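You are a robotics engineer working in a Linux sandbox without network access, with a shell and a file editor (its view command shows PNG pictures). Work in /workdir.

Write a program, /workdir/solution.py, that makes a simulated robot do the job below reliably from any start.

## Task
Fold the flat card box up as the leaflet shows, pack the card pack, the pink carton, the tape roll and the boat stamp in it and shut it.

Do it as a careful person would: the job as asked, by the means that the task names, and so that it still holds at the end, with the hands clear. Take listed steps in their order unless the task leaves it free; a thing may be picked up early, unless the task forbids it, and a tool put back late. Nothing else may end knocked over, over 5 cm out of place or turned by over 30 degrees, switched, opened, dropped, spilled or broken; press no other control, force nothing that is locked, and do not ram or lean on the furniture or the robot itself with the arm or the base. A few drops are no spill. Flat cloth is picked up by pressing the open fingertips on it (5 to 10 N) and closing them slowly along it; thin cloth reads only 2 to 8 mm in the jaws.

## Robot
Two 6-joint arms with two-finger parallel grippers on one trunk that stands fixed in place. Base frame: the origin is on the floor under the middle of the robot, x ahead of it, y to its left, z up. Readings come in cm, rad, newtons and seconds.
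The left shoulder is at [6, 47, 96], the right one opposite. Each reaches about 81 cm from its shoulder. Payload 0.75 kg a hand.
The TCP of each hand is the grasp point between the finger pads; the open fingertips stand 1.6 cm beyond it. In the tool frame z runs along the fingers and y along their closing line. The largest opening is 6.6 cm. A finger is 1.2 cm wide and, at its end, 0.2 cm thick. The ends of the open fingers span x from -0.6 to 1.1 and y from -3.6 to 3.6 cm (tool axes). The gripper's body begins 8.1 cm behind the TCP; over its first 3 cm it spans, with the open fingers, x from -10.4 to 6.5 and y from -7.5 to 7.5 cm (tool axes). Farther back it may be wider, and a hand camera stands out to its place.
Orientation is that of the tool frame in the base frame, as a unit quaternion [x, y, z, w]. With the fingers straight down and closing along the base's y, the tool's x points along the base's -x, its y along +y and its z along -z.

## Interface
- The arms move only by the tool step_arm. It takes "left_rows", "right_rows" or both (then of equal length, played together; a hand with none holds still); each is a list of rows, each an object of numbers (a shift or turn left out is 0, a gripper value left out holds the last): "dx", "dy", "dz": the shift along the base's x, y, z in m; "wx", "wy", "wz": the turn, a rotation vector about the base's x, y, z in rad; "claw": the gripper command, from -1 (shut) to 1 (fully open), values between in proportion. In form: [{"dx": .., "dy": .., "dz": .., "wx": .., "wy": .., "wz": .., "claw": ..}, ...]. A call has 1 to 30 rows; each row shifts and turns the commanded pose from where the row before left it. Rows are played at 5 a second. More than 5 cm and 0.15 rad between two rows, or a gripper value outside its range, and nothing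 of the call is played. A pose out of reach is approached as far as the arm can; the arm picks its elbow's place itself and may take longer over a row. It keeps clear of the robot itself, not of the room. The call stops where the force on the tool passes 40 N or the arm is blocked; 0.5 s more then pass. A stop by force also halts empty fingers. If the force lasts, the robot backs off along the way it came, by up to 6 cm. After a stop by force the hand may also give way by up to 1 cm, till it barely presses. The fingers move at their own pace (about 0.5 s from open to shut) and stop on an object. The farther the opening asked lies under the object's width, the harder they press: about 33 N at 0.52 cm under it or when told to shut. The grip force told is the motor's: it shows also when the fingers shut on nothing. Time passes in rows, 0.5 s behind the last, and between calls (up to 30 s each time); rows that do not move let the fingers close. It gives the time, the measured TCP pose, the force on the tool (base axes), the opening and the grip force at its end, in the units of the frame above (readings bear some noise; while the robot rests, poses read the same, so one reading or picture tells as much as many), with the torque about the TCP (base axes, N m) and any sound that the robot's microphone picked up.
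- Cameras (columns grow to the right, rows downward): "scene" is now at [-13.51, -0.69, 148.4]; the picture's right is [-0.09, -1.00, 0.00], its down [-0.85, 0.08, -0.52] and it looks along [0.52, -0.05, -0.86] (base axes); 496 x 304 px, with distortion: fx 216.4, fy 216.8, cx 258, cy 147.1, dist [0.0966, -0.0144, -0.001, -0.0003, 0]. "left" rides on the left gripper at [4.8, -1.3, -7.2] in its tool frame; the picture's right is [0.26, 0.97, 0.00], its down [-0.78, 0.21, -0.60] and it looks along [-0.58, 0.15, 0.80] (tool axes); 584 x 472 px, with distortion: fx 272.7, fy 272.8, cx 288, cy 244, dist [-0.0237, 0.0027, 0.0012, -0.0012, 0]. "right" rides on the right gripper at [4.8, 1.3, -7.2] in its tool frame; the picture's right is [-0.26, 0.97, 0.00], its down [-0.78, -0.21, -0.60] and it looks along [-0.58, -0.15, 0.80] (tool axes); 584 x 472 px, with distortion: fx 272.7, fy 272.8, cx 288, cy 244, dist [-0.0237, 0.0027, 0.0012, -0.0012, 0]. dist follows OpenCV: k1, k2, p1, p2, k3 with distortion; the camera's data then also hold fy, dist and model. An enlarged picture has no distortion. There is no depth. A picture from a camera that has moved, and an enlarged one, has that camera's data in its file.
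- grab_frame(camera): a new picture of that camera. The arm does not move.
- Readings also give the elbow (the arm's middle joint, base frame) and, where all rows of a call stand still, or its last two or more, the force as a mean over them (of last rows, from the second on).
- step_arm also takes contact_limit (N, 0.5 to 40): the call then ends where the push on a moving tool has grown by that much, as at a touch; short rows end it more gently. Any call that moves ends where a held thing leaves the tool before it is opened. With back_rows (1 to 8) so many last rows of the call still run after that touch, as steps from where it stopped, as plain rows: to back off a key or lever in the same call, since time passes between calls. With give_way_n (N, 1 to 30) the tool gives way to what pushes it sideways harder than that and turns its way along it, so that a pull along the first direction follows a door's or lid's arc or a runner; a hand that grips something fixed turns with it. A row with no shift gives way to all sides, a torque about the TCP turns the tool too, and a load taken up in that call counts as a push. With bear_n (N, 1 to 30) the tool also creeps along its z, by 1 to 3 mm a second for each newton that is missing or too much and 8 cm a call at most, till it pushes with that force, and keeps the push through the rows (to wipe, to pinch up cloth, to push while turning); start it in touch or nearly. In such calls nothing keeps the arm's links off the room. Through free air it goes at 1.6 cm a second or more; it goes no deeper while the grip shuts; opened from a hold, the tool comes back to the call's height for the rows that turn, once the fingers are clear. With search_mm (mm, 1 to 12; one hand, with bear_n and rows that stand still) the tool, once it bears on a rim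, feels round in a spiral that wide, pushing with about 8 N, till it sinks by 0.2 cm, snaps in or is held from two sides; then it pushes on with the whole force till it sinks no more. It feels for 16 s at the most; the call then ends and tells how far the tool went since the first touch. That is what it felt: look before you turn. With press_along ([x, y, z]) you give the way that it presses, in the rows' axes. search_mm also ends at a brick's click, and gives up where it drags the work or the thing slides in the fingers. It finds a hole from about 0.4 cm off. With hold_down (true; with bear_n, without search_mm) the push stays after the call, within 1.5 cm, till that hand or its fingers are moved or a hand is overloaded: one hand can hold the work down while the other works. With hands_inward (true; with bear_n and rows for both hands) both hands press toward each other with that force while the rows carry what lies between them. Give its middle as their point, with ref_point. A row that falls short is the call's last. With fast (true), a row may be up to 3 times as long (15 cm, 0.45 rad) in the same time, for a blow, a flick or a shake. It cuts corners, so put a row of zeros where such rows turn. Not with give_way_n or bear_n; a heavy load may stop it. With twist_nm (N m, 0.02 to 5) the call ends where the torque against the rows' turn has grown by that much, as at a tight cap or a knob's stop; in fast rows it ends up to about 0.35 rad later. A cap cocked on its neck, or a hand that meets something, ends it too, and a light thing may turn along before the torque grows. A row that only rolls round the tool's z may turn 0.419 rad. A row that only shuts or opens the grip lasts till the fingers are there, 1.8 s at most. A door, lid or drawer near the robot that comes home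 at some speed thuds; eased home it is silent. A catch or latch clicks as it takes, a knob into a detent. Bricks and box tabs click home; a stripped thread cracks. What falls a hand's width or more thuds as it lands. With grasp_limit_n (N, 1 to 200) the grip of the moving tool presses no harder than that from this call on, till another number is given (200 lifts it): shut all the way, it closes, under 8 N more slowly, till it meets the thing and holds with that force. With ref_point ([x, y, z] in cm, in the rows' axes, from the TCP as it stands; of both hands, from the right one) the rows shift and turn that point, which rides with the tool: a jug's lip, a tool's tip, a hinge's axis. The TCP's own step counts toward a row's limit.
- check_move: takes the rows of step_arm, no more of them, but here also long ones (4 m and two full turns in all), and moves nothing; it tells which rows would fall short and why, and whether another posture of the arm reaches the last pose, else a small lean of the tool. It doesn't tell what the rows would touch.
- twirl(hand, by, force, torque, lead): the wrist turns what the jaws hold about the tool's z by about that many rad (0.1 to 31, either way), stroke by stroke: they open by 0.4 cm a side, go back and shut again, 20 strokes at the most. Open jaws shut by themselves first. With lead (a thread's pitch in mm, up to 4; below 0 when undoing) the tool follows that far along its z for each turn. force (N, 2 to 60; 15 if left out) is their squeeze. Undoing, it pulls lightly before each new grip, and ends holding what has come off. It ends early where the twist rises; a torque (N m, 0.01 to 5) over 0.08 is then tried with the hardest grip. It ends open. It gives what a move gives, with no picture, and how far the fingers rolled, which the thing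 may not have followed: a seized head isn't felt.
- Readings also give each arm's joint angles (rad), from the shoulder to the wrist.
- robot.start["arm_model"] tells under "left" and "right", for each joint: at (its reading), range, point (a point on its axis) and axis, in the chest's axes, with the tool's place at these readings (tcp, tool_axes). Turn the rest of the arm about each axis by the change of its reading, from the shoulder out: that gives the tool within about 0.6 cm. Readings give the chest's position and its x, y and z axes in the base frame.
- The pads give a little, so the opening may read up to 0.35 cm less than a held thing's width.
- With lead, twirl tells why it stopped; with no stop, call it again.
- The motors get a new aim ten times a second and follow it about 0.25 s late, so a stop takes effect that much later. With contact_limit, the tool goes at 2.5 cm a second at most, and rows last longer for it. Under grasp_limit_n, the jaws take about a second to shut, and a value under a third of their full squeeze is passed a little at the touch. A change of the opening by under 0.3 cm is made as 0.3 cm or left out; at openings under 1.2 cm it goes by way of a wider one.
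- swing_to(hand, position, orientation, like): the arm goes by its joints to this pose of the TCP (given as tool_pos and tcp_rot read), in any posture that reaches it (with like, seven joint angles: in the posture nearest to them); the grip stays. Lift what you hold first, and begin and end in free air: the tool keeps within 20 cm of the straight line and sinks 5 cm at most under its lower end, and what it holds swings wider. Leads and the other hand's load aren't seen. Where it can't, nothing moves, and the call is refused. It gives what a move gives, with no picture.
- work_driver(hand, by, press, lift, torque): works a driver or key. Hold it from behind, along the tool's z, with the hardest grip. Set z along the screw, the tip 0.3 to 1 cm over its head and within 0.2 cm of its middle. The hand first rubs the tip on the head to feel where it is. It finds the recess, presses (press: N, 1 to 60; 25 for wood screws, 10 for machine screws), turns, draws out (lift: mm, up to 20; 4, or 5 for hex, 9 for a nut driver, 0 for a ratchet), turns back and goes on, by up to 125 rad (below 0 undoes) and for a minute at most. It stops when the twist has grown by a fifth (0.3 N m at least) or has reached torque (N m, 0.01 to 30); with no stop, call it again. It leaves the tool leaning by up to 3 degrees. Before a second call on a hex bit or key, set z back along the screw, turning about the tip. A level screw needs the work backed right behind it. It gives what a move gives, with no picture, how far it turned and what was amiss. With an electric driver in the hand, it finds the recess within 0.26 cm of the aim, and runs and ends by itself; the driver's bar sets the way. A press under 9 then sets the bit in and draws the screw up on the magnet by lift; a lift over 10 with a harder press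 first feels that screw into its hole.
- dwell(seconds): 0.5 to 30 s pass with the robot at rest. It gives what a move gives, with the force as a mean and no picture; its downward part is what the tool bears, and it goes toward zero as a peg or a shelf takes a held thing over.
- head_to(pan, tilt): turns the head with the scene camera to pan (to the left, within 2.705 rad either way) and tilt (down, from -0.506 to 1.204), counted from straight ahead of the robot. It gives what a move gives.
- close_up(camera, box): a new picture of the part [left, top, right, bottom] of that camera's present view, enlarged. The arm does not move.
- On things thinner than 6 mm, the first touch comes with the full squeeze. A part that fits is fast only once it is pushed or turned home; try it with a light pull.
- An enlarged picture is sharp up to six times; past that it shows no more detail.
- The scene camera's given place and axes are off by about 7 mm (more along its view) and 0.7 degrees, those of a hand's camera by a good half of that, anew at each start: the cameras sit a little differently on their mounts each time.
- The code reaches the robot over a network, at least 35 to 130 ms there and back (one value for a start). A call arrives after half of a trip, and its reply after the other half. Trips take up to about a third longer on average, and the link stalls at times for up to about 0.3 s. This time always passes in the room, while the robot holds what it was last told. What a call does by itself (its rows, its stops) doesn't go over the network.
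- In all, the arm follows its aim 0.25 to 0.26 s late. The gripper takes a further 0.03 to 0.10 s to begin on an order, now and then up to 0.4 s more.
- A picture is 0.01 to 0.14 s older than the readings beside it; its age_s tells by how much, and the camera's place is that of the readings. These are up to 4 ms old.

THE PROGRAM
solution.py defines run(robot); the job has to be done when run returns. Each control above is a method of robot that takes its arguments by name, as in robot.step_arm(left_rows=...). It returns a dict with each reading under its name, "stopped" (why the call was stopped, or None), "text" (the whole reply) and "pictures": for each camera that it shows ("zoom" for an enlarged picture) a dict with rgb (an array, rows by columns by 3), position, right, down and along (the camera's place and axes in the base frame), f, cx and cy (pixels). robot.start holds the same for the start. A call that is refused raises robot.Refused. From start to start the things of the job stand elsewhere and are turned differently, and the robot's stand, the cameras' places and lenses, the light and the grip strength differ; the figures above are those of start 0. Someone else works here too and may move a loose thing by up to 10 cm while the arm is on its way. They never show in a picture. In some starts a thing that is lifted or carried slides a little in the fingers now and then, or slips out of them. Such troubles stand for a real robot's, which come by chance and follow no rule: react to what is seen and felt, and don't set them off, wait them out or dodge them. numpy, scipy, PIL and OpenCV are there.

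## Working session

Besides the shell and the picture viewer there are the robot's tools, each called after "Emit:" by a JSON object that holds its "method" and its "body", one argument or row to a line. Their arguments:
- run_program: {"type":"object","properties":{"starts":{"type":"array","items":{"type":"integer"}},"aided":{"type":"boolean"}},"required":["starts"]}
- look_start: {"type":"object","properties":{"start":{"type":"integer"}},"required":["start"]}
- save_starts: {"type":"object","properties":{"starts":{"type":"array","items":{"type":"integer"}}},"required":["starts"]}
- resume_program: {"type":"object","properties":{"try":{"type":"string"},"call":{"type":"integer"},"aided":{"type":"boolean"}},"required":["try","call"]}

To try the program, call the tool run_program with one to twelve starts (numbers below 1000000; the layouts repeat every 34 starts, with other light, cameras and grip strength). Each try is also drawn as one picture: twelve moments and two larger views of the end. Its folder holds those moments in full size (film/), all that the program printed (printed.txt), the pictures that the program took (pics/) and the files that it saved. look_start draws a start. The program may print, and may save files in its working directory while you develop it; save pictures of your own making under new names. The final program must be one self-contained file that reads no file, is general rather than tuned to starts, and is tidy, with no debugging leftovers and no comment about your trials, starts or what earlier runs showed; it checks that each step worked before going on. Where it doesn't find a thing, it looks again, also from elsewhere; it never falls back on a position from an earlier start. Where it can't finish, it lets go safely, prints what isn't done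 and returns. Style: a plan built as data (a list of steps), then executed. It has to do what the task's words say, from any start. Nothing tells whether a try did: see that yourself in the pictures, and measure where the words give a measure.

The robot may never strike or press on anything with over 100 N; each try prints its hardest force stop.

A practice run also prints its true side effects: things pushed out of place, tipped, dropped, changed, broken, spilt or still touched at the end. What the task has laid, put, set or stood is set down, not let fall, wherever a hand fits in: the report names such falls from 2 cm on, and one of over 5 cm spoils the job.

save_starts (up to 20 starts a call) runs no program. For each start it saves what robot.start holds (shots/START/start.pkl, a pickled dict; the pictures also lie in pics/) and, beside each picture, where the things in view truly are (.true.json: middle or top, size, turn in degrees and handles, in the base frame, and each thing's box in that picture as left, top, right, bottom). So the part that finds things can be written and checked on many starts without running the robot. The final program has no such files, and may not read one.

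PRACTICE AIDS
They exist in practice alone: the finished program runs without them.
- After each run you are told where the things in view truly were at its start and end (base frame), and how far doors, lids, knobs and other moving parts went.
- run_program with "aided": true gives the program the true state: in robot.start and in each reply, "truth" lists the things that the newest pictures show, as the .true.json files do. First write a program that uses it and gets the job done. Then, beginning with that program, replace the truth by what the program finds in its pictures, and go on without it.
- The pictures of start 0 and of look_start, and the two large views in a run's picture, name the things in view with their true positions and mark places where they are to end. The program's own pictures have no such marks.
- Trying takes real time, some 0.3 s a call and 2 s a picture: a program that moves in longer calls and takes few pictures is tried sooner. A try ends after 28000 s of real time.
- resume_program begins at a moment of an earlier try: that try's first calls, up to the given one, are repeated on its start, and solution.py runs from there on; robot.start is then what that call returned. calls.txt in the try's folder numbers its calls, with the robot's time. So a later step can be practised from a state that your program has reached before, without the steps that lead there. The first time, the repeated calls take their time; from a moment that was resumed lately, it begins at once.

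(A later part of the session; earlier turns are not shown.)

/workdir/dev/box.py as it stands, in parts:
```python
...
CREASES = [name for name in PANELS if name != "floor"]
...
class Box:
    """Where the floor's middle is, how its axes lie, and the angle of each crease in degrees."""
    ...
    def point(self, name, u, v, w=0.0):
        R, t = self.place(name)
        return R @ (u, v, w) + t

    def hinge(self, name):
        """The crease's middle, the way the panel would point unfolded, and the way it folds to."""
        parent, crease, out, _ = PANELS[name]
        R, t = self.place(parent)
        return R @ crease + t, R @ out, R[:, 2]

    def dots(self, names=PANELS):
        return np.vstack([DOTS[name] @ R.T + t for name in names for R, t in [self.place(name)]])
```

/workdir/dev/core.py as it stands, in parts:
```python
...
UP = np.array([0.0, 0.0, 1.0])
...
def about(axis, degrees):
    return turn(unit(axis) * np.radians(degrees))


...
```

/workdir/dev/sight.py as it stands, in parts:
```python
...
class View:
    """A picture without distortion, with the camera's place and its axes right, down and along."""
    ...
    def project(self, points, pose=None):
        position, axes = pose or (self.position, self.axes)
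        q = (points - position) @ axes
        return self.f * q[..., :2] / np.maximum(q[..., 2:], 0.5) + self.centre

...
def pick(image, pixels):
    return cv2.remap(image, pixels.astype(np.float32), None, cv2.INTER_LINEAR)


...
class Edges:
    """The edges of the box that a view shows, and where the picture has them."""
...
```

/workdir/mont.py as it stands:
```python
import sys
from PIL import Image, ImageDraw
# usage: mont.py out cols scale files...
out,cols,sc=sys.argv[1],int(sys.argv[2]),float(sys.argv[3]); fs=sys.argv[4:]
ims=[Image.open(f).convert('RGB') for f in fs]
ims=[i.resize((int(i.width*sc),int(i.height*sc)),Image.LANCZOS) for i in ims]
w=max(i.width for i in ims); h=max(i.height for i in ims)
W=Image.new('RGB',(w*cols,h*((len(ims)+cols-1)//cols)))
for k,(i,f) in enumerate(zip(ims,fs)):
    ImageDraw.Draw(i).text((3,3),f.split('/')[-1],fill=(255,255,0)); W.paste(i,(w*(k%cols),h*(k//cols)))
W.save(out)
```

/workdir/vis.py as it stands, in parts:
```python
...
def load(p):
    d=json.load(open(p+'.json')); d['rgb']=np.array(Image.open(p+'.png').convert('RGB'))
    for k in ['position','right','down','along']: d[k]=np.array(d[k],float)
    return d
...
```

```bash
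cd /workdir; cp dev/fold.py dev/old/fold55.py; cp dev/steps.py dev/old/steps55.py; cat dev/sight.py dev/calib.py; cat dev/cal.py | cut -c1-1200; cat dev/y.py
```

```text
# ---------------------------------------------------------------- pictures, and fitting the box to them

class View:
    """A picture without distortion, with the camera's place and its axes right, down and along."""

    def __init__(self, picture):
        self.f, self.centre = picture["f"], np.array([picture["cx"], picture["cy"]])
        self.position = np.array(picture["position"], float)
        self.axes = Rotation.from_matrix(np.stack([picture[key] for key in ("right", "down", "along")], 1)).as_matrix()
        rgb = np.asarray(picture["rgb"], np.float32)
        if "dist" in picture:
            K = np.array([[self.f, 0, self.centre[0]], [0, picture["fy"], self.centre[1]], [0, 0, 1]])
            plain = np.array([[self.f, 0, self.centre[0]], [0, self.f, self.centre[1]], [0, 0, 1]])
            rgb = cv2.undistort(rgb, K, np.array(picture["dist"], float), None, plain)
        self.rgb = cv2.GaussianBlur(rgb, (0, 0), 0.7)
        self.clear = np.zeros(rgb.shape[:2], np.uint8)
        self.clear[3:-3, 3:-3] = 1
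        red, _, blue = self.rgb.transpose(2, 0, 1)
        light = np.percentile(self.rgb.sum(2), 90)
        self.warm = (red - blue) / (self.rgb.sum(2) + 0.3 * light) / 0.14
        self.shade = np.log(red + 0.03 * light)

    def project(self, points, pose=None):
        position, axes = pose or (self.position, self.axes)
        q = (points - position) @ axes
        return self.f * q[..., :2] / np.maximum(q[..., 2:], 0.5) + self.centre

    def hide(self, points, margin):
        """Leave out the part of the picture that a convex body covers."""
        hull = cv2.convexHull(np.clip(self.project(points), -3000, 3000).astype(np.int32))
        cv2.fillConvexPoly(self.clear, hull, 0)
        cv2.polylines(self.clear, [hull], True, 0, 2 * margin)


def pick(image, pixels):
    return cv2.remap(image, pixels.astype(np.float32), None, cv2.INTER_LINEAR)


def rims():
    """Points along the edges of each panel: place, outward direction, edge number, and the crease it lies on."""
    found, number = {}, 0
    for name, (_, _, _, outline) in PANELS.items():
        loops = [outline]
        if name == "floor":
            loops += [np.c_[oblong(u, u + 3.75, -6.25, -5.75), np.zeros(4)][::-1] for u in (-6.55, 2.8)]
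        sense = np.sign(cv2.contourArea(outline[:, :2].astype(np.float32), True))
        rows = []
        for a, b in (pair for loop in loops for pair in zip(loop, np.roll(loop, -1, 0))):
            length, number = np.linalg.norm(b - a), number + 1
            out = sense * cross(b - a, UP) / length
            for t in np.arange(0.35, length - 0.3, 0.45):
                point = a + (b - a) * t / length
                beyond = tuple(map(float, (point + 0.02 * out)[:2]))
                joined = [other for other, panel in PANELS.items() if (panel[0] == name or other == PANELS[name][0])
                          and cv2.pointPolygonTest(panel[3][:, :2].astype(np.float32), beyond, False) > 0]
                crease = -1 if not joined else CREASES.index(name if joined[0] == PANELS[name][0] else joined[0])
                rows.append(np.r_[point, out, number, crease])
        found[name] = np.array(rows)
    return found


RIMS = rims()
FACES = {}
for _name, _panel in PANELS.items():
    FACES[_name] = cv2.fillPoly(np.zeros((900, 600), np.uint8), [np.int32(np.round(_panel[3][:, :2] * 20 + (300, 340)))], 1)


def crossings(places, origin, points):
    """For each panel, how far along the ray from the origin to each point it is met (1 is at the point)."""
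    met = []
    for name, (R, t) in places.items():
        o, d = (origin - t) @ R, (points - origin) @ R
        s = -o[2] / np.where(np.abs(d[:, 2]) < 1e-9, 1e-9, d[:, 2])
        cell = np.clip((o[:2] + s[:, None] * d[:, :2]) * 20 + (300.5, 340.5), 0, (599, 899)).astype(int)
        met.append(np.where((FACES[name][cell[:, 1], cell[:, 0]] > 0) & (s > 0), s, np.inf))
    return np.array(met)


class Edges:
    """The edges of the box that a view shows, and where the picture has them."""

    def __init__(self, view, box):
        self.view, self.local = view, {}
        places = {name: box.place(name) for name in PANELS}
        bent = np.r_[[abs(box.angles[name]) > 30 for name in CREASES], True]
        rows, owners = [], []
        for k, (name, (R, t)) in enumerate(places.items()):
            rim = RIMS[name][bent[RIMS[name][:, 7].astype(int)]].copy()
            rim[:, 2] = np.sign((view.position - t) @ R[:, 2]) * CARD / 2
            rows.append(np.c_[rim, rim[:, :3] @ R.T + t, rim[:, 3:6] @ R.T, np.tile(R[:, 2], (len(rim), 1))])
            owners += [k] * len(rim)
        rows, owners = np.vstack(rows), np.array(owners)
        points, out, normal = rows[:, 8:11], rows[:, 11:14], rows[:, 14:17]
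        rays = points - view.position
        distance = np.linalg.norm(rays, axis=1)
        pixels = view.project(points)
        tangent = view.project(points + 0.05 * np.cross(normal, out)) - pixels
        across = tangent[:, ::-1] * (1, -1) / (np.linalg.norm(tangent, axis=1, keepdims=True) + 1e-9)
        across *= np.sign(((view.project(points + 0.05 * out) - pixels) * across).sum(1))[:, None]
        met = crossings(places, view.position, points)
        met[owners, np.arange(len(owners))] = np.inf
        over_deck = points[:, 0] - rays[:, 0] * (points[:, 2] - DECK_Z) / np.minimum(rays[:, 2], -1e-6)
        seen = ((met.min(0) > 1 - 0.25 / distance) & (rays @ view.axes[:, 2] > 2) & (over_deck > DECK_X + 1.0)
                & (np.abs((rays * normal).sum(1)) > 0.12 * distance) & (pick(view.clear, pixels[None])[0] > 0))
        beside = points + (across @ view.axes[:, :2].T) * 0.22
        self.free = np.isinf(crossings(places, view.position, beside).min(0))[seen]
        self.owners, self.local, self.number = owners[seen], rows[seen, :3], rows[seen, 6]
        self.pixels, self.across, self.scale = pixels[seen], across[seen], view.f / distance[seen]

    def points(self, box):
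        places = [box.place(name) for name in PANELS]
        R, t = np.array([p[0] for p in places])[self.owners], np.array([p[1] for p in places])[self.owners]
        return np.einsum("nij,nj->ni", R, self.local) + t

    def strengths(self, reach):
        """How much each pixel on a line across each edge looks like that edge."""
        offsets = np.arange(-reach - 2, reach + 3)
        lines = self.pixels[:, None] + offsets[None, :, None] * self.across[:, None]
        warm, shade, clear = (pick(image, lines) for image in (self.view.warm, self.view.shade, self.view.clear))

        def step(a):
            return (a[:, :-4] + 2 * a[:, 1:-3] - 2 * a[:, 3:-1] - a[:, 4:]) / 3

        carded = np.clip(2 * warm[:, :-4], 0, 1) * clear[:, :-4] * clear[:, 4:]
        return carded * np.tanh(2 * np.where(self.free[:, None], np.maximum(0, step(warm) + 0.2 * step(shade)),
                                             1.5 * np.abs(step(shade))))

    def match(self, reach):
        """Find each edge within `reach` pixels of where it is expected."""
        raw = self.strengths(reach)
        pooled = raw.copy()
        for shift in (-1, 1):
            pooled += 0.5 * np.roll(raw, shift, 0) * (np.roll(self.number, shift) == self.number)[:, None]
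        offsets = np.arange(-reach, reach + 1)
        best = np.clip((pooled * np.exp(-0.5 * (offsets / reach) ** 2)).argmax(1), 1, 2 * reach - 1)
        a, b, c = (pooled[np.arange(len(best)), best + i] for i in (-1, 0, 1))
        self.found = offsets[best] + np.clip(0.5 * (a - c) / np.minimum(a - 2 * b + c, -1e-6), -1, 1)
        self.weight = np.clip(b - 0.15, 0, 1)
        return self

    def misses(self, box, pose=None):
        return ((self.view.project(self.points(box), pose) - self.pixels) * self.across).sum(1) - self.found


def solve(misses, x, prior, weight, noise, rounds=3):
    """Robust least squares. `prior` is the information matrix that holds x to zero."""
    for _ in range(rounds):
        e = misses(x)
        J = np.array([(misses(x + d) - e) / 1e-4 for d in np.eye(len(x)) * 1e-4]).T
        for _ in range(2):
            w = weight / noise ** 2 / (1 + (e / noise) ** 2) ** 1.5
            information = J.T @ (J * w[:, None]) + prior
            step = -np.linalg.solve(information, J.T @ (w * e) + prior @ x)
            x, e = x + step, e + J @ step
    return x, information


# ---------------------------------------------------------------- learning the errors of arms and cameras

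ERRORS = np.r_[np.radians([1.5, 1, 1, 3, 2.5, 3]), 1.3, 1.3, 0.3, np.radians([0.5, 0.5]), [0.6] * 3, np.radians([0.4] * 3)]


class Shot:
    """A picture of a hand's camera with the joint readings that go with it."""

    def __init__(self, hand):
        self.hand, self.picture = hand, hand.bot.call("grab_frame", camera=hand.side)["pictures"][hand.side]
        self.q, self.opening, self.reading = hand.q, hand.opening, hand.reading
        self.plain = View(self.picture)

    def camera(self, errors):
        (p0, R0), (p, R) = self.reading, Arm(*self.hand.build, errors).pose(self.q)
        return p + R @ ((self.plain.position - p0) @ R0 + errors[11:14]), R @ turn(errors[14:]) @ R0.T @ self.plain.axes

    def view(self, margin=10):
        view, (p, R) = View(self.picture), self.hand.arm.pose(self.q)
        view.position, view.axes = self.camera(self.hand.errors)
        finger = np.array([(x, y, z) for xs, ys, z in (((-0.5, 1), (0, 0.3), 1.7), ((-1.6, 1.9), (0, 3.6), -4), ((-1.6, 1.9), (0,), -6))
                           for x in xs for y in ys])
        for side in (1, -1):
            view.hide(p + ((finger + (0, self.opening / 2, 0)) * (1, side, 1)) @ R.T, margin)
        return view


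def fit_camera(view, box, reaches=(50, 35, 22, 12, 6, 4, 3), spread=(1.5, 0.06)):
    """Move a view's camera till the box lies as in its picture. Returns the share of edges found, and the information."""
    position, axes, x = view.position, view.axes, np.zeros(6)

    def pose(x):
        return position + x[:3], turn(x[3:]) @ axes

    for reach in reaches:
        edges = Edges(view, box).match(reach)
        x, information = solve(lambda x: edges.misses(box, pose(x)), x, np.diag(np.repeat(spread, 3) ** -2.0),
                               0.15 * edges.weight, max(1, reach / 2.5), 2)
        view.position, view.axes = pose(x)
    return (edges.weight * (np.abs(edges.misses(box)) < 1.5)).sum() / max(80, len(edges.weight)), information


def shown_share(hand, pose, dots):
    """Roughly which share of these points the hand's camera shows clear of the fingers."""
    q = (dots - pose[0]) @ pose[1] - (4.8, 0, -7.2)
    depth = np.maximum(q @ (-0.58, 0, 0.81), 1e-3)
    down = q @ (-0.81, 0, -0.58) / depth
    return ((np.abs(q[:, 1]) < depth) & (down > -0.85) & (down < 0.1)).mean()


def viewpoints(hand, box, count):
    """Poses, as unlike each other as may be, from which the hand's camera shows most of the box."""
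    random, dots, found = np.random.default_rng(0), box.dots(), []
    toward = unit((hand.arm.shoulder - box.middle) * (1, 1, 0))
    for _ in range(4000):
        place = box.middle + 9 * toward + random.uniform((-12, -12, 7), (12, 12, 14))
        pose = at(place, leaning(heading(random.uniform(0, 360)), heading(random.uniform(0, 360)) * random.uniform(0, 48)), OPEN)
        if shown_share(hand, pose, dots) > 0.65 and strain(hand, pose, dots, True)[0] < 0.2:
            found.append(pose)
    if len(found) < count:
        raise Trouble(f"the {hand.side} hand finds no view of the box")
    qs = np.array([hand.arm.joints(*pose[:2]) for pose in found]) * (3, 2, 2, 1, 1.5, 0.7)
    chosen = [int(qs[:, 5].argmin())]
    while len(chosen) < count:
        chosen.append(int(np.linalg.norm(qs[:, None] - qs[chosen], axis=2).min(1).argmax()))
    return [found[i] for i in sorted(chosen, key=lambda i: qs[i, 5])]


def fit_hand(hand, shots, box):
    """Find the hand's errors from its pictures of the box. Returns how many pictures agree with them."""
    for margin in (25, 10):
        fits = []
        for shot in shots:
            view = shot.view(margin)
            share, information = fit_camera(view, box)
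            if share > 0.6:
                scatter = np.linalg.inv(information) + np.diag(np.repeat((0.05, 0.002), 3) ** 2)
                fits.append((shot, view, np.linalg.cholesky(np.linalg.inv(scatter)).T))
        if len(fits) < 4:
            return 0

        def misses(errors):
            return np.concatenate([whiten @ np.r_[position - view.position, rotvec(axes @ view.axes.T)]
                                   for shot, view, whiten in fits for position, axes in [shot.camera(errors)]])

        errors = hand.errors
        for noise in (50, 10, 3):
            errors, _ = solve(misses, errors, np.diag(ERRORS ** -2), noise ** 2, noise, 2)
        hand.correct(errors)
    return int((np.abs(misses(errors)).reshape(-1, 6).max(1) < 4).sum())
CAL={(1, 'right'): [0.0246, 0.0081, -0.0057, -0.0692, -0.0657, -0.011, -1.4231, 0.1332, 0.0969, -0.0095, 0.0075, 0.0293, 0.1802, -0.2763, -0.0044, -0.0002, -0.0004], (1, 'left'): [0.0169, -0.0029, 0.0079, -0.0513, 0.0004, -0.0225, 0.2606, 0.2204, 0.0758, -0.0054, -0.0036, -0.5419, 0.2393, 0.0889, 0.0057, 0.0036, -0.0005], (2, 'right'): [-0.0052, -0.0033, -0.0053, 0.0172, -0.0008, -0.0457, -0.2696, -0.147, 0.0418, -0.0002, -0.0036, -0.364, 0.0034, -0.2126, 0.0053, 0.0023, -0.0008], (2, 'left'): [-0.0155, -0.0104, -0.0016, 0.0612, -0.0348, 0.0329, -0.6264, -0.5109, -0.0187, 0.0025, -0.0085, 0.1715, -0.2962, -0.4615, 0.0014, -0.0, 0.0007], (42, 'right'): [-0.0159, 0.0008, 0.0045, 0.0511, 0.0067, -0.0617, 0.1615, -0.0995, 0.1358, 0.0012, -0.0034, -1.2502, -0.2223, 1.5867, 0.002, -0.0041, -0.0012], (42, 'left'): [0.0025, -0.0033, 0.0013, -0.0109, 0.0123, 0.0006, 0.2871, 0.112, 0.1269, -0.0001, -0.0012, 0.4999, -0.3436, -0.1736, -0.0039, 0.0017, 0.0002]}

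def brief(X): return '%s yaw %.0f z %.1f tilt %.0f %s'%(st(X.middle),X.yaw,X.middle[2],np.degrees(np.arccos(min(1,X.axes[2,2]))),{''.join(w[0] for w in k.split())+k[-1]:round(v) for k,v in X.angles.items() if abs(v)>2.5})
def rp(b,h,t):
    X=see(b,False); p,R=h.pose
    log('  ',b.n,t,h.side[0],X.axes.T@(p+R[:,2]*TIP-X.middle),'err',np.round(X.axes.T@(p-h.aim[0]),1),'w',h.opening,h.grip,np.round(X.axes.T@h.force),brief(X))
def look(b,tag=''):
    for h in (b.left,b.right):
        if np.linalg.norm(h.pose[0]-PARK[h.side])>4: park(h)
    X=see(b); z=snap(b,X.middle+X.axes[:,1]*4,130); X=see(b,False); DATA.append(dict(pic=z,truth=dict(TRUTH),tag=tag)); log('LOOK',b.n,tag,brief(X)); return X
PARK={'left':np.array([30,42,100.]),'right':np.array([34,-30,100.])}
def arrive(h,pose,X):
    travel(h,shifted(pose,UP*6),X.dots()); h.move([shifted(pose,UP*2)],free=True); settle(h,pose)
def pinned(b,h,make,S,dots,X,panel,spots,what,pdots=None):
    g=b.other(h); pm=pin_stroke(X,panel)
    a,c=best_pair(rate(h,make,S,dots),rate(g,pm,pin_settings(spots),X.dots() if pdots is None else pdots),what)
    way=make(*a); travel(h,shifted(way[0],UP*6),X.dots())
    descend(g,pm(*c)[0],X.dots()); press(g,20,hold_down=True); rp(b,g,'pin'); return way
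def steps(b,h,way,step=0.8,each=2):
    for i in range(0,len(way),each):
        part=[]; w=h.aim[2]
        for p in way[i:i+each]:
            part+=[p]*(3 if abs(p[2]-w)>1.4 else 1); w=p[2]
        if h.move(part,step,0.08): raise Trouble('stopped')
        rp(b,h,'.')
def away(h,X):
    p,R=h.pose; h.move([(p+UP*6,R,h.aim[2])],free=True)
def start_side(b):
    H=b.right; X=look(b)
    way=pinned(b,H,start_stroke(X),skews(30),None,X,'floor',[(0,-2,4),(0,2,5),(.02,-6,4)],'start')
    H.move([shifted(way[0],UP*2)],free=True); settle(H,way[0]); steps(b,H,way[1:]); away(H,X); letgo(b.left)
def carry(b,h,name,goal,yaw):
    X=look(b); Y=Box(goal,about(UP,yaw),X.angles); make=wall_stroke(name,-1 if h is b.right else 1,[X,Y])
    way=make(*choose(h,make,skews(40),None,'carry')); arrive(h,way[0],X); steps(b,h,way[1:],each=1); away(h,X)
def break_left(b):
    H=b.right; X=look(b); th=X.angles['right side']
    seq=[hinged(X,'left side',a).folded({'right side':th-a*.2}) for a in (0,10,20,30,40,50,60,70,62,54,46,38)]
    make=wall_stroke('right side',-1.5,seq)
    way=pinned(b,H,make,skews(40),None,X,'left side',[(0,-11,0),(0,-11,4),(0,-11,-4)],'break',np.vstack([y.dots() for y in seq[:8:2]]))
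    H.move([shifted(way[0],UP*2)],free=True); settle(H,way[0]); steps(b,H,way[1:-2],1.5)
    letgo(b.left); rp(b,H,'unpinned')
    dn=wall_stroke('right side',-1.5,[hinged(X,'left side',a).folded({'right side':th}) for a in (30,20,10,0)])
    H.last=None
    a=min(skews(40),key=lambda s:np.abs(make(*s[1])[0][1]-way[0][1]).max())[1]
    steps(b,H,dn(*a)[2:],1.5); away(H,X)
def press_side(b,h,name):
    X=look(b); sg=1 if 'left' in name else -1
    S=[(abs(sk)/100+abs(l1-20)/200+abs(l0-25)/200+abs(a)/100,(a,l0,l1,sk,fl)) for a in (-3,0,3) for l0 in (15,30) for l1 in (10,25) for sk in range(-30,31,15) for fl in (1,-1)]
    way=pinned(b,h,press_stroke(X,name,4.33),S,X.dots([n for n in PANELS if not n.startswith(name.split()[0])]),X,'floor',[(0,sg*3,v) for v in (-4,0,4)],name)
    h.move([shifted(way[0],UP*2)],free=True); settle(h,way[0]); steps(b,h,way[1:],each=3)
    press(h,25); rp(b,h,'press')
    p,R=h.pose; E=X.hinge(name)[1]
    h.move([(p+UP*3+E,R,4),(p+UP*5+E*3,R,4),(p+UP*9+E*3,R,4)],free=True); letgo(b.other(h))
def go(robot):
    b=setup(robot); X=see(b); aim(b,np.array([33,5,74.]))
    try: job(b)
    finally: log('end',b.n)
```

```bash
cd /workdir; cat tmp/v.py tmp/c3.py tmp/off.py; python3 mont.py tmp/m0.png 4 1.0 $(for i in 0 1 2 3 4 5 6 10 13 17 21 25 30 31 32 33; do echo shots/$i/pics/000_scene.png; done)
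```

```text
import sys,pickle,os,time
os.chdir('/workdir/tmp')
exec(''.join(open('/workdir/dev/%s.py'%n).read() for n in 'core box plan fold sight calib dbg x'.split()))
class Fake: start=pickle.load(open('/workdir/shots/1/start.pkl','rb'))
b=setup(Fake); L,H=b.left,b.right
def log(*a): pass
def data(r): return pickle.load(open('/workdir/runs/%s/data.pkl'%r,'rb'))
def flat(T):
    X=Box(Z,np.eye(3)); A=[];B=[]
    for n in CREASES:
        if n in T: A.append(X.hinge(n)[0][:2]); B.append(T[n]['pivot'][:2])
    A,B=np.array(A),np.array(B); a,c=A-A.mean(0),B-B.mean(0); yaw=np.arctan2((a[:,0]*c[:,1]-a[:,1]*c[:,0]).sum(),(a*c).sum()); R=about(UP,np.degrees(yaw))
    return Box(np.r_[B.mean(0)-R[:2,:2]@A.mean(0),74.14],R)
def draw(v,X,k=1):
    im=np.ascontiguousarray(v.rgb[...,::-1].astype(np.uint8)); im[v.clear==0,0]=90; im=cv2.resize(im,None,fx=k,fy=k,interpolation=cv2.INTER_CUBIC); E=Edges(v,X)
    for p,f in zip(E.pixels,E.free): cv2.circle(im,tuple(int(x) for x in (p+.5)*k),1 if k>1.4 else 1,(0,0,255) if f else (255,0,0),-1)
    return im
def mont(T,n,k=1,out='a'):
    T=[cv2.resize(t,T[0].shape[1::-1]) for t in T]
    while len(T)%n: T.append(T[0]*0)
    cv2.imwrite('/workdir/tmp/%s.png'%out,cv2.resize(np.vstack([np.hstack(T[i:i+n]) for i in range(0,len(T),n)]),None,fx=k,fy=k,interpolation=cv2.INTER_AREA))
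def handview(cam,pose,w=6.6):
    v=View(cam); p,R=pose
    for s in (1,-1): v.hide(p+np.array([(x,s*(w/2+y),z) for x,y,z in ((-.5,0,1.7),(1,0,1.7),(-.5,.3,1.7),(1,.3,1.7),(-1.6,0,-6),(1.9,0,-6),(-1.6,3.6,-4),(1.9,3.6,-4))])@R.T,10)
    return v
def fitcam(v,X,reaches=(50,35,22,12,6,4,3)):
    p0,R0=v.position.copy(),v.axes.copy(); x=np.zeros(6)
    pose=lambda x:(p0+x[:3],turn(x[3:])@R0)
    for r in reaches:
        E=Edges(v,X).match(r); x,I=solve(lambda x:E.misses(X,pose(x)),x,np.diag(1/np.r_[[1.5]*3,[.06]*3]**2),E.weight*.1*(1 if r<10 else 2),max(1,r/2.5),2); v.position,v.axes=pose(x)
    e=E.misses(X); return x,I,(E.weight*(abs(e)<1.5)).sum()/len(e),np.sqrt(np.average(np.minimum(e*e,4),weights=E.weight)),E
exec(open('/workdir/tmp/v.py').read())
CAL={}
for r in sys.argv[1:]:
  D=data(r); X=flat(D[-1]['truth'])
  for h in (H,L):
    S=[]
    for d in D:
        if d['tag']=='hand' and d['side']==h.side:
            s=Shot.__new__(Shot); s.hand,s.picture,s.reading,s.opening=h,d['cam'],d['pose'],6.6; s.q=h.motors.joints(*s.reading); s.plain=View(s.picture); S.append(s)
    h.correct(np.zeros(17)); t0=time.time(); n=fit_hand(h,S,X); full=h.arm; CAL[(int(r.split('start')[1]),h.side)]=[round(float(x),4) for x in h.errors]
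    print(r,h.side,n,np.degrees(h.errors[:6]),h.errors[6:9],h.errors[11:14],round(time.time()-t0))
    qs=np.array([s.q for s in S])*(3,2,2,1,1.5,.7)
    test=[full.joints(*at(np.array([x,y*(1 if h is L else -1)+5,76.]),leaning(heading(sp),heading(a)*25))[:2]) for x in (26,40) for y in (0,10) for sp in (0,130,250) for a in (0,90,180,270)]
    test=[q for q in test if full.slack(q)>0.05]
    for k in (8,12):
        c=[int(qs[:,5].argmin())]
        while len(c)<k: c.append(int(np.linalg.norm(qs[:,None]-qs[c],axis=2).min(1).argmax()))
        h.correct(np.zeros(17)); n=fit_hand(h,[S[i] for i in c],X); e=np.array([h.arm.pose(q)[0]-full.pose(q)[0] for q in test]); print('   ',k,n,np.sqrt((e**2).mean(0)),abs(e).max(0))
open('/workdir/dev/cal.py','w').write('CAL='+repr(CAL)+'\n')
t0=time.time(); print(len(viewpoints(H,X,12)),len(viewpoints(L,X,12)),time.time()-t0)
import sys,pickle,os,time
os.chdir('/workdir/tmp')
exec(''.join(open('/workdir/dev/%s.py'%n).read() for n in 'core box plan fold moves steps dbg x'.split()))
class Fake: start=pickle.load(open('/workdir/shots/1/start.pkl','rb'))
b=setup(Fake); L,H=b.left,b.right
def log(*a): pass
LONG={v:k for k,v in SHORT.items()}
def XY(x,y,yaw,**a): return Box((x,y,74.14),about(UP,yaw),{LONG[k]:v for k,v in a.items()})
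def BX(s,t,yaw,**a): return XY(*fromst(s,t)[:2],yaw,**a)
def pair(h,make,S,dots,X,panel,spots,pdots=None,short=False):
    A=rate(h,make,S,dots)
    if not A: return 'A-'
    B=rate(b.other(h),pin_stroke(X,panel),pin_settings(spots),pdots or Keep([X]))
    if not B: return 'B-'
    try: s=best_pair(A,B,'')
    except Trouble: return 'AB'
    a=[x for x in A if x[1]==s[0]][0]; c=[x for x in B if x[1]==s[1]][0]; v=a[0]+c[0]+crowding(a[2],c[2])**2
    return '%.2f'%v if short else '%.2f %s %s'%(v,s[0],s[1])
def tmax(X): return max(st(p)[1] for p in X.dots() if st(p)[0]>9)

def room(X):
    D=X.dots(); S=np.array([st(p) for p in D]); board=np.maximum(35-S[:,1],np.maximum(S[:,0]-31,9-S[:,0])).min()
    deck=D[D[:,2]>76.8][:,0].min()-17.5 if (D[:,2]>76.8).any() else 9
    leaf=((np.array([43,52])-D[:,:2])@unit([32,27])).min()
    return 'board %.0f deck %.0f leaf %.0f s %.0f'%(board,deck,leaf,st(X.middle)[0])
```

View /workdir/tmp/m0.png

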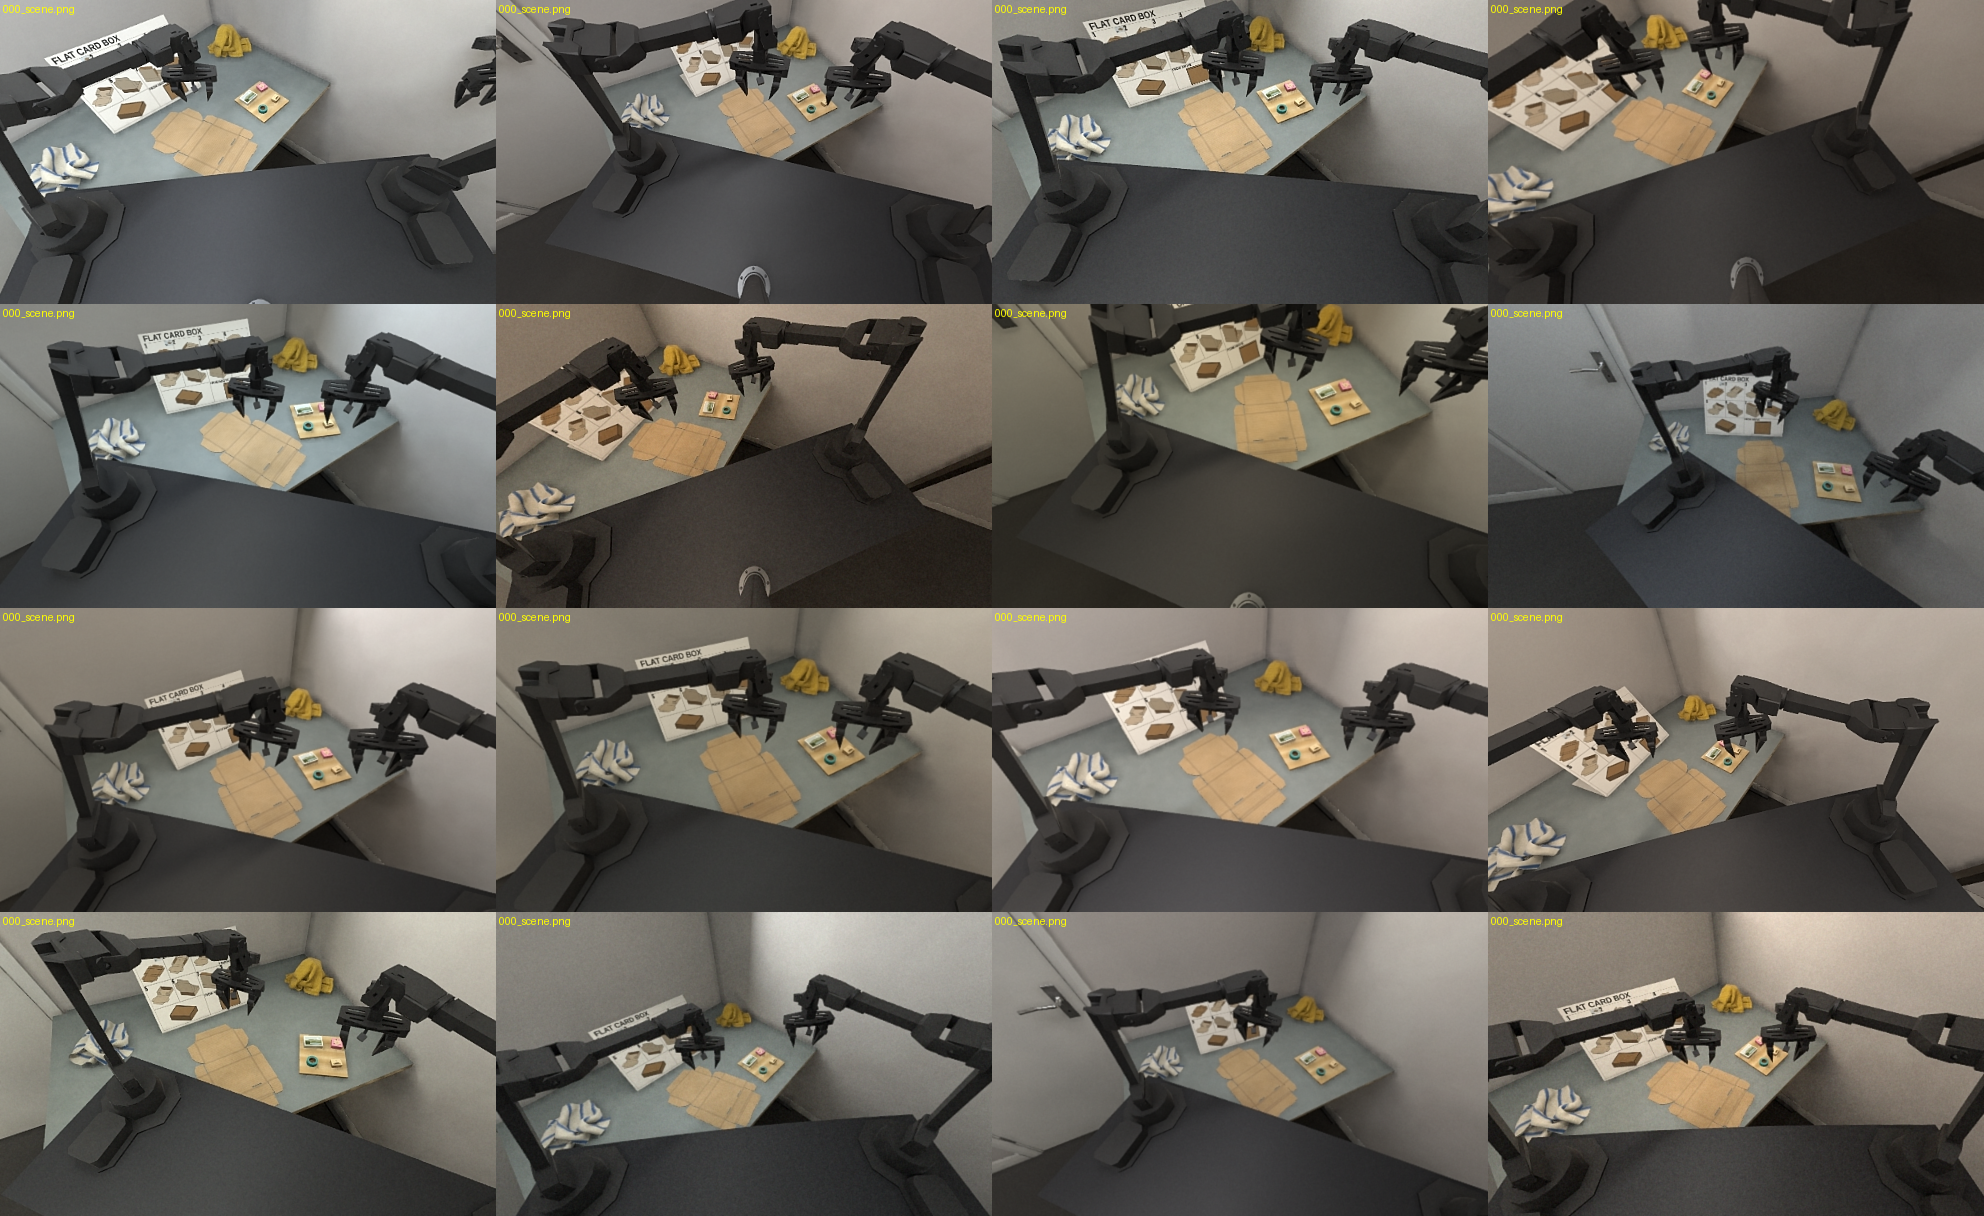

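```bash
cd /workdir; python3 - <<'E'
import json,pickle,numpy as np,os
for i in range(34):
    s=pickle.load(open(f'shots/{i}/start.pkl','rb')); T={}
    for c in ('scene','left','right'):
        for t in json.load(open(f'shots/{i}/pics/000_{c}.true.json'))['things']: T[t['name']]=t
    g=lambda n:'(%4.1f %5.1f %4d)'%(*T[n]['centre'][:2],T[n]['yaw']) if n in T else '       -        '
    m=s['arm_model']
    print('%2d'%i,g('flat card box'),g('card pack'),g('pink carton'),g('tape roll'),g('boat stamp'),np.round(s['left_tool_pos']),np.round(s['right_tool_pos']),s['chest position'][2],np.round(s['pictures']['scene']['f']))
print(list(s.keys()))
E
```

```text
 0 (35.0  12.6  -33) (58.3  -3.3  -46) (64.1 -10.2  -57) (50.7  -9.1  130) (56.2 -15.6  -40) [39. 14. 97.] [ 25. -65.  99.] 96.0 216.0
 1 (37.4  11.7  -44) (59.2  -4.0  -43) (65.4 -10.5  -54) (52.0 -10.2  133) (57.8 -16.4  -37) [ 27.  11. 107.] [ 32. -15. 103.] 96.0 187.0
 2 (36.9  12.2  -53) (60.3  -2.9  -55) (65.0 -10.6  -66) (51.9  -7.4  121) (56.3 -14.7  -49) [ 34.   9. 102.] [ 37. -19.  97.] 96.01 236.0
 3 (37.2  11.5  -45) (58.1  -3.0  -45) (64.0  -9.8  -56) (50.6  -8.8  131) (56.2 -15.3  -39) [ 34.  11. 104.] [ 33. -12. 106.] 95.98 196.0
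 4 (37.5  10.2  -24) (61.4  -4.0  -66) (64.5 -12.5  -77) (52.3  -6.8  110) (55.2 -14.8  -60) [33. 11. 98.] [ 33. -13. 102.] 95.99 231.0
 5 (37.8  10.8  -38) (57.1  -4.1  -25) (65.0  -8.5  -36) (52.1 -12.2  151) (59.5 -16.3  -19) [ 34.  11. 102.] [ 36. -21. 100.] 95.99 181.0
 6 (36.4  12.9  -64) (58.8  -3.7  -45) (64.7 -10.5  -56) (51.3  -9.5  131) (56.8 -15.9  -39) [ 34.  10. 105.] [ 36. -22. 106.] 96.01 232.0
 7 (33.6  13.1  -50) (57.0  -3.7  -38) (63.7  -9.8  -49) (50.3 -10.4  138) (56.5 -16.1  -32) [ 33.  13. 101.] [ 33. -13. 100.] 95.99 244.0
 8 (36.8  10.5  -38) (58.7  -2.2  -54) (63.5  -9.8  -65) (50.4  -6.8  122) (54.9 -14.0  -48) [ 33.  12. 103.] [ 41. -21.  99.] 95.99 180.0
 9 (36.4  10.5  -53) (55.4  -2.1  -32) (62.6  -7.4  -43) (49.3  -9.4  144) (56.2 -14.5  -26) [ 34.  10. 103.] [ 33. -12. 104.] 96.0 216.0
10 (29.2  25.7  -50) (51.8   7.4  -57) (56.2  -0.4  -68) (43.2   3.2  119) (47.4  -4.2  -51) [ 36.  30. 105.] [34. -8. 98.] 95.98 193.0
11 (35.0  13.1  -50) (57.0  -2.3  -39) (63.5  -8.5  -50) (50.1  -8.9  137) (56.3 -14.7  -33) [ 33.  11. 101.] [ 33. -13. 105.] 96.01 182.0
12 (36.7  11.8  -21) (57.0  -3.8  -40) (63.5 -10.1  -51) (50.0 -10.3  136) (56.1 -16.2  -34) [ 33.  11. 104.] [ 25. -65. 101.] 96.0 193.0
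13 (36.5  12.7  -48) (59.6  -3.9  -53) (64.5 -11.4  -64) (51.4  -8.7  123) (56.0 -15.8  -47) [ 27.   9. 106.] [ 31. -17. 105.] 96.01 236.0
14 (36.7  11.2  -45) (58.5  -1.2  -49) (63.8  -8.4  -60) (50.6  -6.4  127) (55.6 -13.3  -43) [ 32.  15. 104.] [ 38. -18.  97.] 96.02 213.0
15 (36.8  10.8  -49) (55.4  -4.8  -14) (64.0  -7.5  -25) (52.0 -13.7  162) (60.1 -16.3   -8) [ 34.  11. 105.] [ 38. -18.  97.] 96.0 219.0
16 (37.8  10.7  -40) (56.6  -4.2  -26) (64.4  -8.6  -37) (51.5 -12.2  150) (58.9 -16.4  -20) [38. 18. 99.] [ 25. -66. 100.] 96.0 218.0
17 (33.8  13.9  -49) (58.1  -4.9  -44) (64.1 -11.6  -55) (50.7 -10.9  132) (56.4 -17.2  -38) [ 33.  13. 101.] [ 33. -12. 103.] 96.01 254.0
18 (34.4  14.9  -60) (55.7  -3.1  -39) (62.3  -9.2  -50) (48.9  -9.8  137) (55.2 -15.5  -33) [ 33.  14. 100.] [ 32. -15. 101.] 96.0 238.0
19 (37.5  11.1  -45) (57.6  -2.0  -50) (62.9  -9.3  -61) (49.6  -7.1  126) (54.6 -14.0  -44) [33. 11. 99.] [ 32. -15. 107.] 95.98 221.0
20 (34.3  13.5  -45) (56.3  -3.9  -39) (62.9 -10.0  -50) (49.5 -10.5  137) (55.7 -16.3  -33) [39. 14. 97.] [ 38. -17.  97.] 95.99 220.0
21 (36.4  12.9  -41) (59.3  -2.1  -57) (63.7  -9.9  -68) (50.8  -6.3  119) (54.9 -13.7  -51) [37. 19. 99.] [ 36. -21.  99.] 96.0 250.0
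22 (36.2  11.9  -32) (58.5  -1.8  -47) (64.2  -8.7  -58) (50.8  -7.4  129) (56.2 -14.0  -41) [ 33.  13. 104.] [ 27. -11. 106.] 95.98 216.0
23 (35.6  13.8  -55) (58.4  -1.3  -49) (63.8  -8.5  -60) (50.5  -6.7  127) (55.7 -13.4  -43) [ 27.  12. 107.] [ 26. -64. 107.] 96.01 224.0
24 (33.8  13.6  -44) (58.9  -4.8  -47) (64.6 -11.7  -58) (51.2 -10.4  129) (56.6 -17.0  -41) [ 32.  14. 104.] [ 40. -24.  97.] 95.98 254.0
25 (35.8  12.9  -54) (57.8  -1.5  -43) (64.0  -8.0  -54) (50.6  -7.7  133) (56.4 -13.9  -37) [ 37.  20. 103.] [ 27. -11. 107.] 96.0 194.0
26 (36.9  11.5  -33) (57.5  -1.4  -46) (63.3  -8.2  -57) (49.9  -7.1  130) (55.4 -13.6  -40) [ 33.  14. 100.] [ 31. -16. 106.] 95.99 240.0
27 (34.4  14.5  -21) (58.3  -4.7  -44) (64.4 -11.4  -55) (50.9 -10.7  132) (56.6 -17.0  -38) [ 34.  10. 104.] [ 36. -22. 104.] 96.0 241.0
28 (37.9  11.6  -42) (58.1  -2.1  -50) (63.4  -9.3  -61) (50.1  -7.4  126) (55.2 -14.2  -44) [ 33.  12. 103.] [ 32. -14. 100.] 95.99 222.0
29 (37.4  10.3  -44) (59.7  -3.5  -53) (64.6 -11.1  -64) (51.5  -8.2  123) (56.1 -15.4  -47) [ 33.  12. 101.] [ 43. -23.  97.] 96.01 188.0
30 (27.9  27.4  -41) (52.9   6.5  -70) (55.3  -2.2  -81) (43.6   4.4  106) (45.9  -3.8  -64) [38. 30. 98.] [35. -6. 99.] 96.01 248.0
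31 (36.8  10.1  -29) (57.0  -4.0  -42) (63.2 -10.5  -53) (49.8 -10.2  134) (55.7 -16.4  -36) [ 33.  12. 101.] [ 36. -22. 107.] 96.0 192.0
32 (34.3  14.6  -32) (56.9  -3.7  -35) (63.9  -9.3  -46) (50.5 -10.8  141) (57.2 -16.1  -29) [ 31.  17. 106.] [ 26. -65.  98.] 96.0 184.0
33 (35.2  11.8  -28) (57.8  -4.3  -39) (64.4 -10.5  -50) (50.9 -10.9  137) (57.1 -16.7  -33) [33. 13. 99.] [ 33. -13. 100.] 96.0 219.0
['stopped', 'text', 'time_s', 'left_tool_pos', 'left_tcp_rot', 'left_force', 'left_moment', 'left_gripper_width', 'left_finger_force', 'left_joint angles', 'left_elbow', 'right_tool_pos', 'right_tcp_rot', 'right_force', 'right_moment', 'right_gripper_width', 'right_finger_force', 'right_joint angles', 'right_elbow', 'chest position', 'chest axes', 'head pan, tilt', 'pictures', 'arm_model']
```

```bash
cd /workdir; cat > tmp/v.py <<'E'
import sys,pickle,os,time,json
os.chdir('/workdir/tmp')
exec(''.join(open('/workdir/dev/%s.py'%n).read() for n in os.environ.get('MODS','core box plan fold sight').split()))
np.set_printoptions(precision=2, suppress=True, linewidth=200)
def log(*a): pass
Z=np.zeros(3)
def data(r): return pickle.load(open('/workdir/runs/%s/data.pkl'%r,'rb'))
def start(i):
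    s=pickle.load(open(f'/workdir/shots/{i}/start.pkl','rb')); T={}
    for c in ('scene','left','right'):
        for t in json.load(open(f'/workdir/shots/{i}/pics/000_{c}.true.json'))['things']: T[t['name'].replace('flat card box ','')]=t
    return s,T
def flat(T):
    X=Box(Z,np.eye(3)); A=[];B=[]
    for n in CREASES:
        if n in T: A.append(X.hinge(n)[0][:2]); B.append(T[n]['pivot'][:2])
    A,B=np.array(A),np.array(B); a,c=A-A.mean(0),B-B.mean(0); yaw=np.arctan2((a[:,0]*c[:,1]-a[:,1]*c[:,0]).sum(),(a*c).sum()); R=about(UP,np.degrees(yaw))
    return Box(np.r_[B.mean(0)-R[:2,:2]@A.mean(0),74.14],R)
def draw(v,X,k=1):
    im=np.ascontiguousarray(v.rgb[...,::-1].astype(np.uint8)); im[v.clear==0,0]=90; im=cv2.resize(im,None,fx=k,fy=k,interpolation=cv2.INTER_CUBIC); E=Edges(v,X)
    for p,f in zip(E.pixels,E.free): cv2.circle(im,tuple(int(x) for x in (p+.5)*k),1,(0,0,255) if f else (255,0,0),-1)
    return im
def mont(T,n,k=1,out='a'):
    T=[cv2.resize(t,T[0].shape[1::-1]) for t in T]
    while len(T)%n: T.append(T[0]*0)
    cv2.imwrite('/workdir/tmp/%s.png'%out,cv2.resize(np.vstack([np.hstack(T[i:i+n]) for i in range(0,len(T),n)]),None,fx=k,fy=k,interpolation=cv2.INTER_AREA))
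E
cat > tmp/w1.py <<'E'
exec(open('/workdir/tmp/v.py').read())
ims=[]
for i in range(34):
    s,T=start(i); X=flat(T); out=[]
    for c in ('scene','left'):
        v=View(s['pictures'][c])
        card=X.dots(['floor']); ring=np.array([X.point('floor',u,w) for u in (-17,17) for w in np.arange(-4,22,1.)])
        for P in (card,ring):
            px=v.project(P)[None]; ok=pick(v.clear,px)[0]>0
            out.append(np.round(np.median(pick(v.rgb,px)[0][ok],0)).astype(int) if ok.sum()>5 else None); out.append(round(float(np.median(pick(v.warm,px)[0][ok])),2) if ok.sum()>5 else None)
    print(i,*out)
    v=View(s['pictures']['scene']); G=np.stack(np.meshgrid(np.arange(95,15,-.5),np.arange(75,-45,-.5),[74.],indexing='ij'),-1)[:,:,0]
    ims.append(np.ascontiguousarray(pick(v.rgb,v.project(G))[...,::-1].astype(np.uint8)))
mont(ims,7,1.1)
E
python3 tmp/w1.py
```

```text
0 [204 177 136] 0.72 [144 154 153] -0.11 [174 147 107] 0.83 [121 126 121] 0.01
1 [191 160 121] 0.84 [141 145 141] 0.0 [204 169 128] 0.84 [153 155 151] 0.02
2 [213 183 139] 0.77 [155 163 158] -0.05 [187 159 119] 0.81 [130 136 130] -0.01
3 [185 149 107] 1.0 [139 138 127] 0.15 [166 132  93] 0.99 [126 125 116] 0.15
4 [203 183 145] 0.6 [148 163 166] -0.2 [178 150 112] 0.83 [134 137 133] 0.0
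5 [180 141  95] 1.14 [136 131 115] 0.3 [152 128  87] 0.97 [112 117 105] 0.12
6 [187 155 105] 1.04 [135 137 120] 0.22 [175 140  95] 1.06 [123 121 106] 0.26
7 [191 146 101] 1.11 [140 132 119] 0.28 [188 155 114] 0.88 [140 143 136] 0.05
8 [224 184 135] 0.87 [164 166 156] 0.07 [238 186 136] 0.98 [177 171 161] 0.18
9 [177 155 123] 0.64 [130 142 146] -0.2 [180 150 116] 0.79 [132 137 138] -0.07
10 [131 113  86] 0.72 [100 108 108] -0.14 [150 125  93] 0.8 [120 126 123] -0.03
11 [163 136  98] 0.91 [120 125 117] 0.04 [177 150 108] 0.85 [124 131 123] 0.01
12 [156 135 102] 0.75 [113 122 119] -0.09 [160 139 106] 0.73 [118 127 126] -0.11
13 [185 154 113] 0.86 [134 139 132] 0.04 [172 146 112] 0.77 [121 128 127] -0.07
14 [199 166 122] 0.85 [146 150 142] 0.06 [225 181 131] 0.95 [166 165 154] 0.14
15 [203 167 121] 0.88 [147 150 141] 0.05 [175 137  94] 1.07 [128 125 113] 0.21
16 [154 127  92] 0.87 [109 112 107] 0.03 [186 158 115] 0.83 [133 141 135] -0.01
17 [160 132  91] 0.98 [120 123 112] 0.12 [156 126  86] 1.04 [118 119 107] 0.17
18 [208 170 127] 0.88 [156 157 150] 0.07 [245 200 147] 0.9 [183 183 172] 0.11
19 [195 154 108] 1.04 [148 144 127] 0.22 [189 157 113] 0.9 [136 140 130] 0.08
20 [175 144  99] 1.01 [129 131 118] 0.16 [160 131  91] 0.98 [117 119 107] 0.15
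21 [202 165 122] 0.9 [150 151 144] 0.07 [202 169 125] 0.83 [145 150 144] 0.01
22 [201 161 107] 1.12 [150 147 128] 0.26 [198 171 122] 0.84 [146 156 146] 0.01
23 [161 130  90] 0.99 [117 117 106] 0.16 [181 146 103] 0.99 [132 131 120] 0.16
24 [217 172 121] 1.04 [157 154 140] 0.22 [202 160 114] 1.02 [143 140 130] 0.17
25 [176 141 100] 0.95 [135 133 123] 0.15 [179 149 107] 0.87 [135 137 130] 0.08
26 [149 127  90] 0.89 [106 111 103] 0.04 [162 136  95] 0.93 [116 121 110] 0.1
27 [240 202 150] 0.84 [176 182 173] 0.03 [181 148 106] 0.95 [138 139 129] 0.12
28 [189 151 107] 0.98 [139 138 127] 0.16 [161 127  89] 1.04 [118 115 106] 0.19
29 [210 175 132] 0.83 [153 158 152] 0.02 [215 176 124] 0.96 [153 155 142] 0.13
30 [179 153 108] 0.86 [137 143 133] 0.04 [199 179 130] 0.71 [150 166 160] -0.11
31 [180 154 115] 0.78 [128 137 131] -0.04 [199 166 121] 0.88 [143 148 139] 0.05
32 [163 135  99] 0.86 [117 121 116] 0.01 [158 138 104] 0.74 [113 123 121] -0.11
33 [195 158 111] 0.97 [148 148 136] 0.13 [169 139  99] 0.93 [130 133 124] 0.08
```

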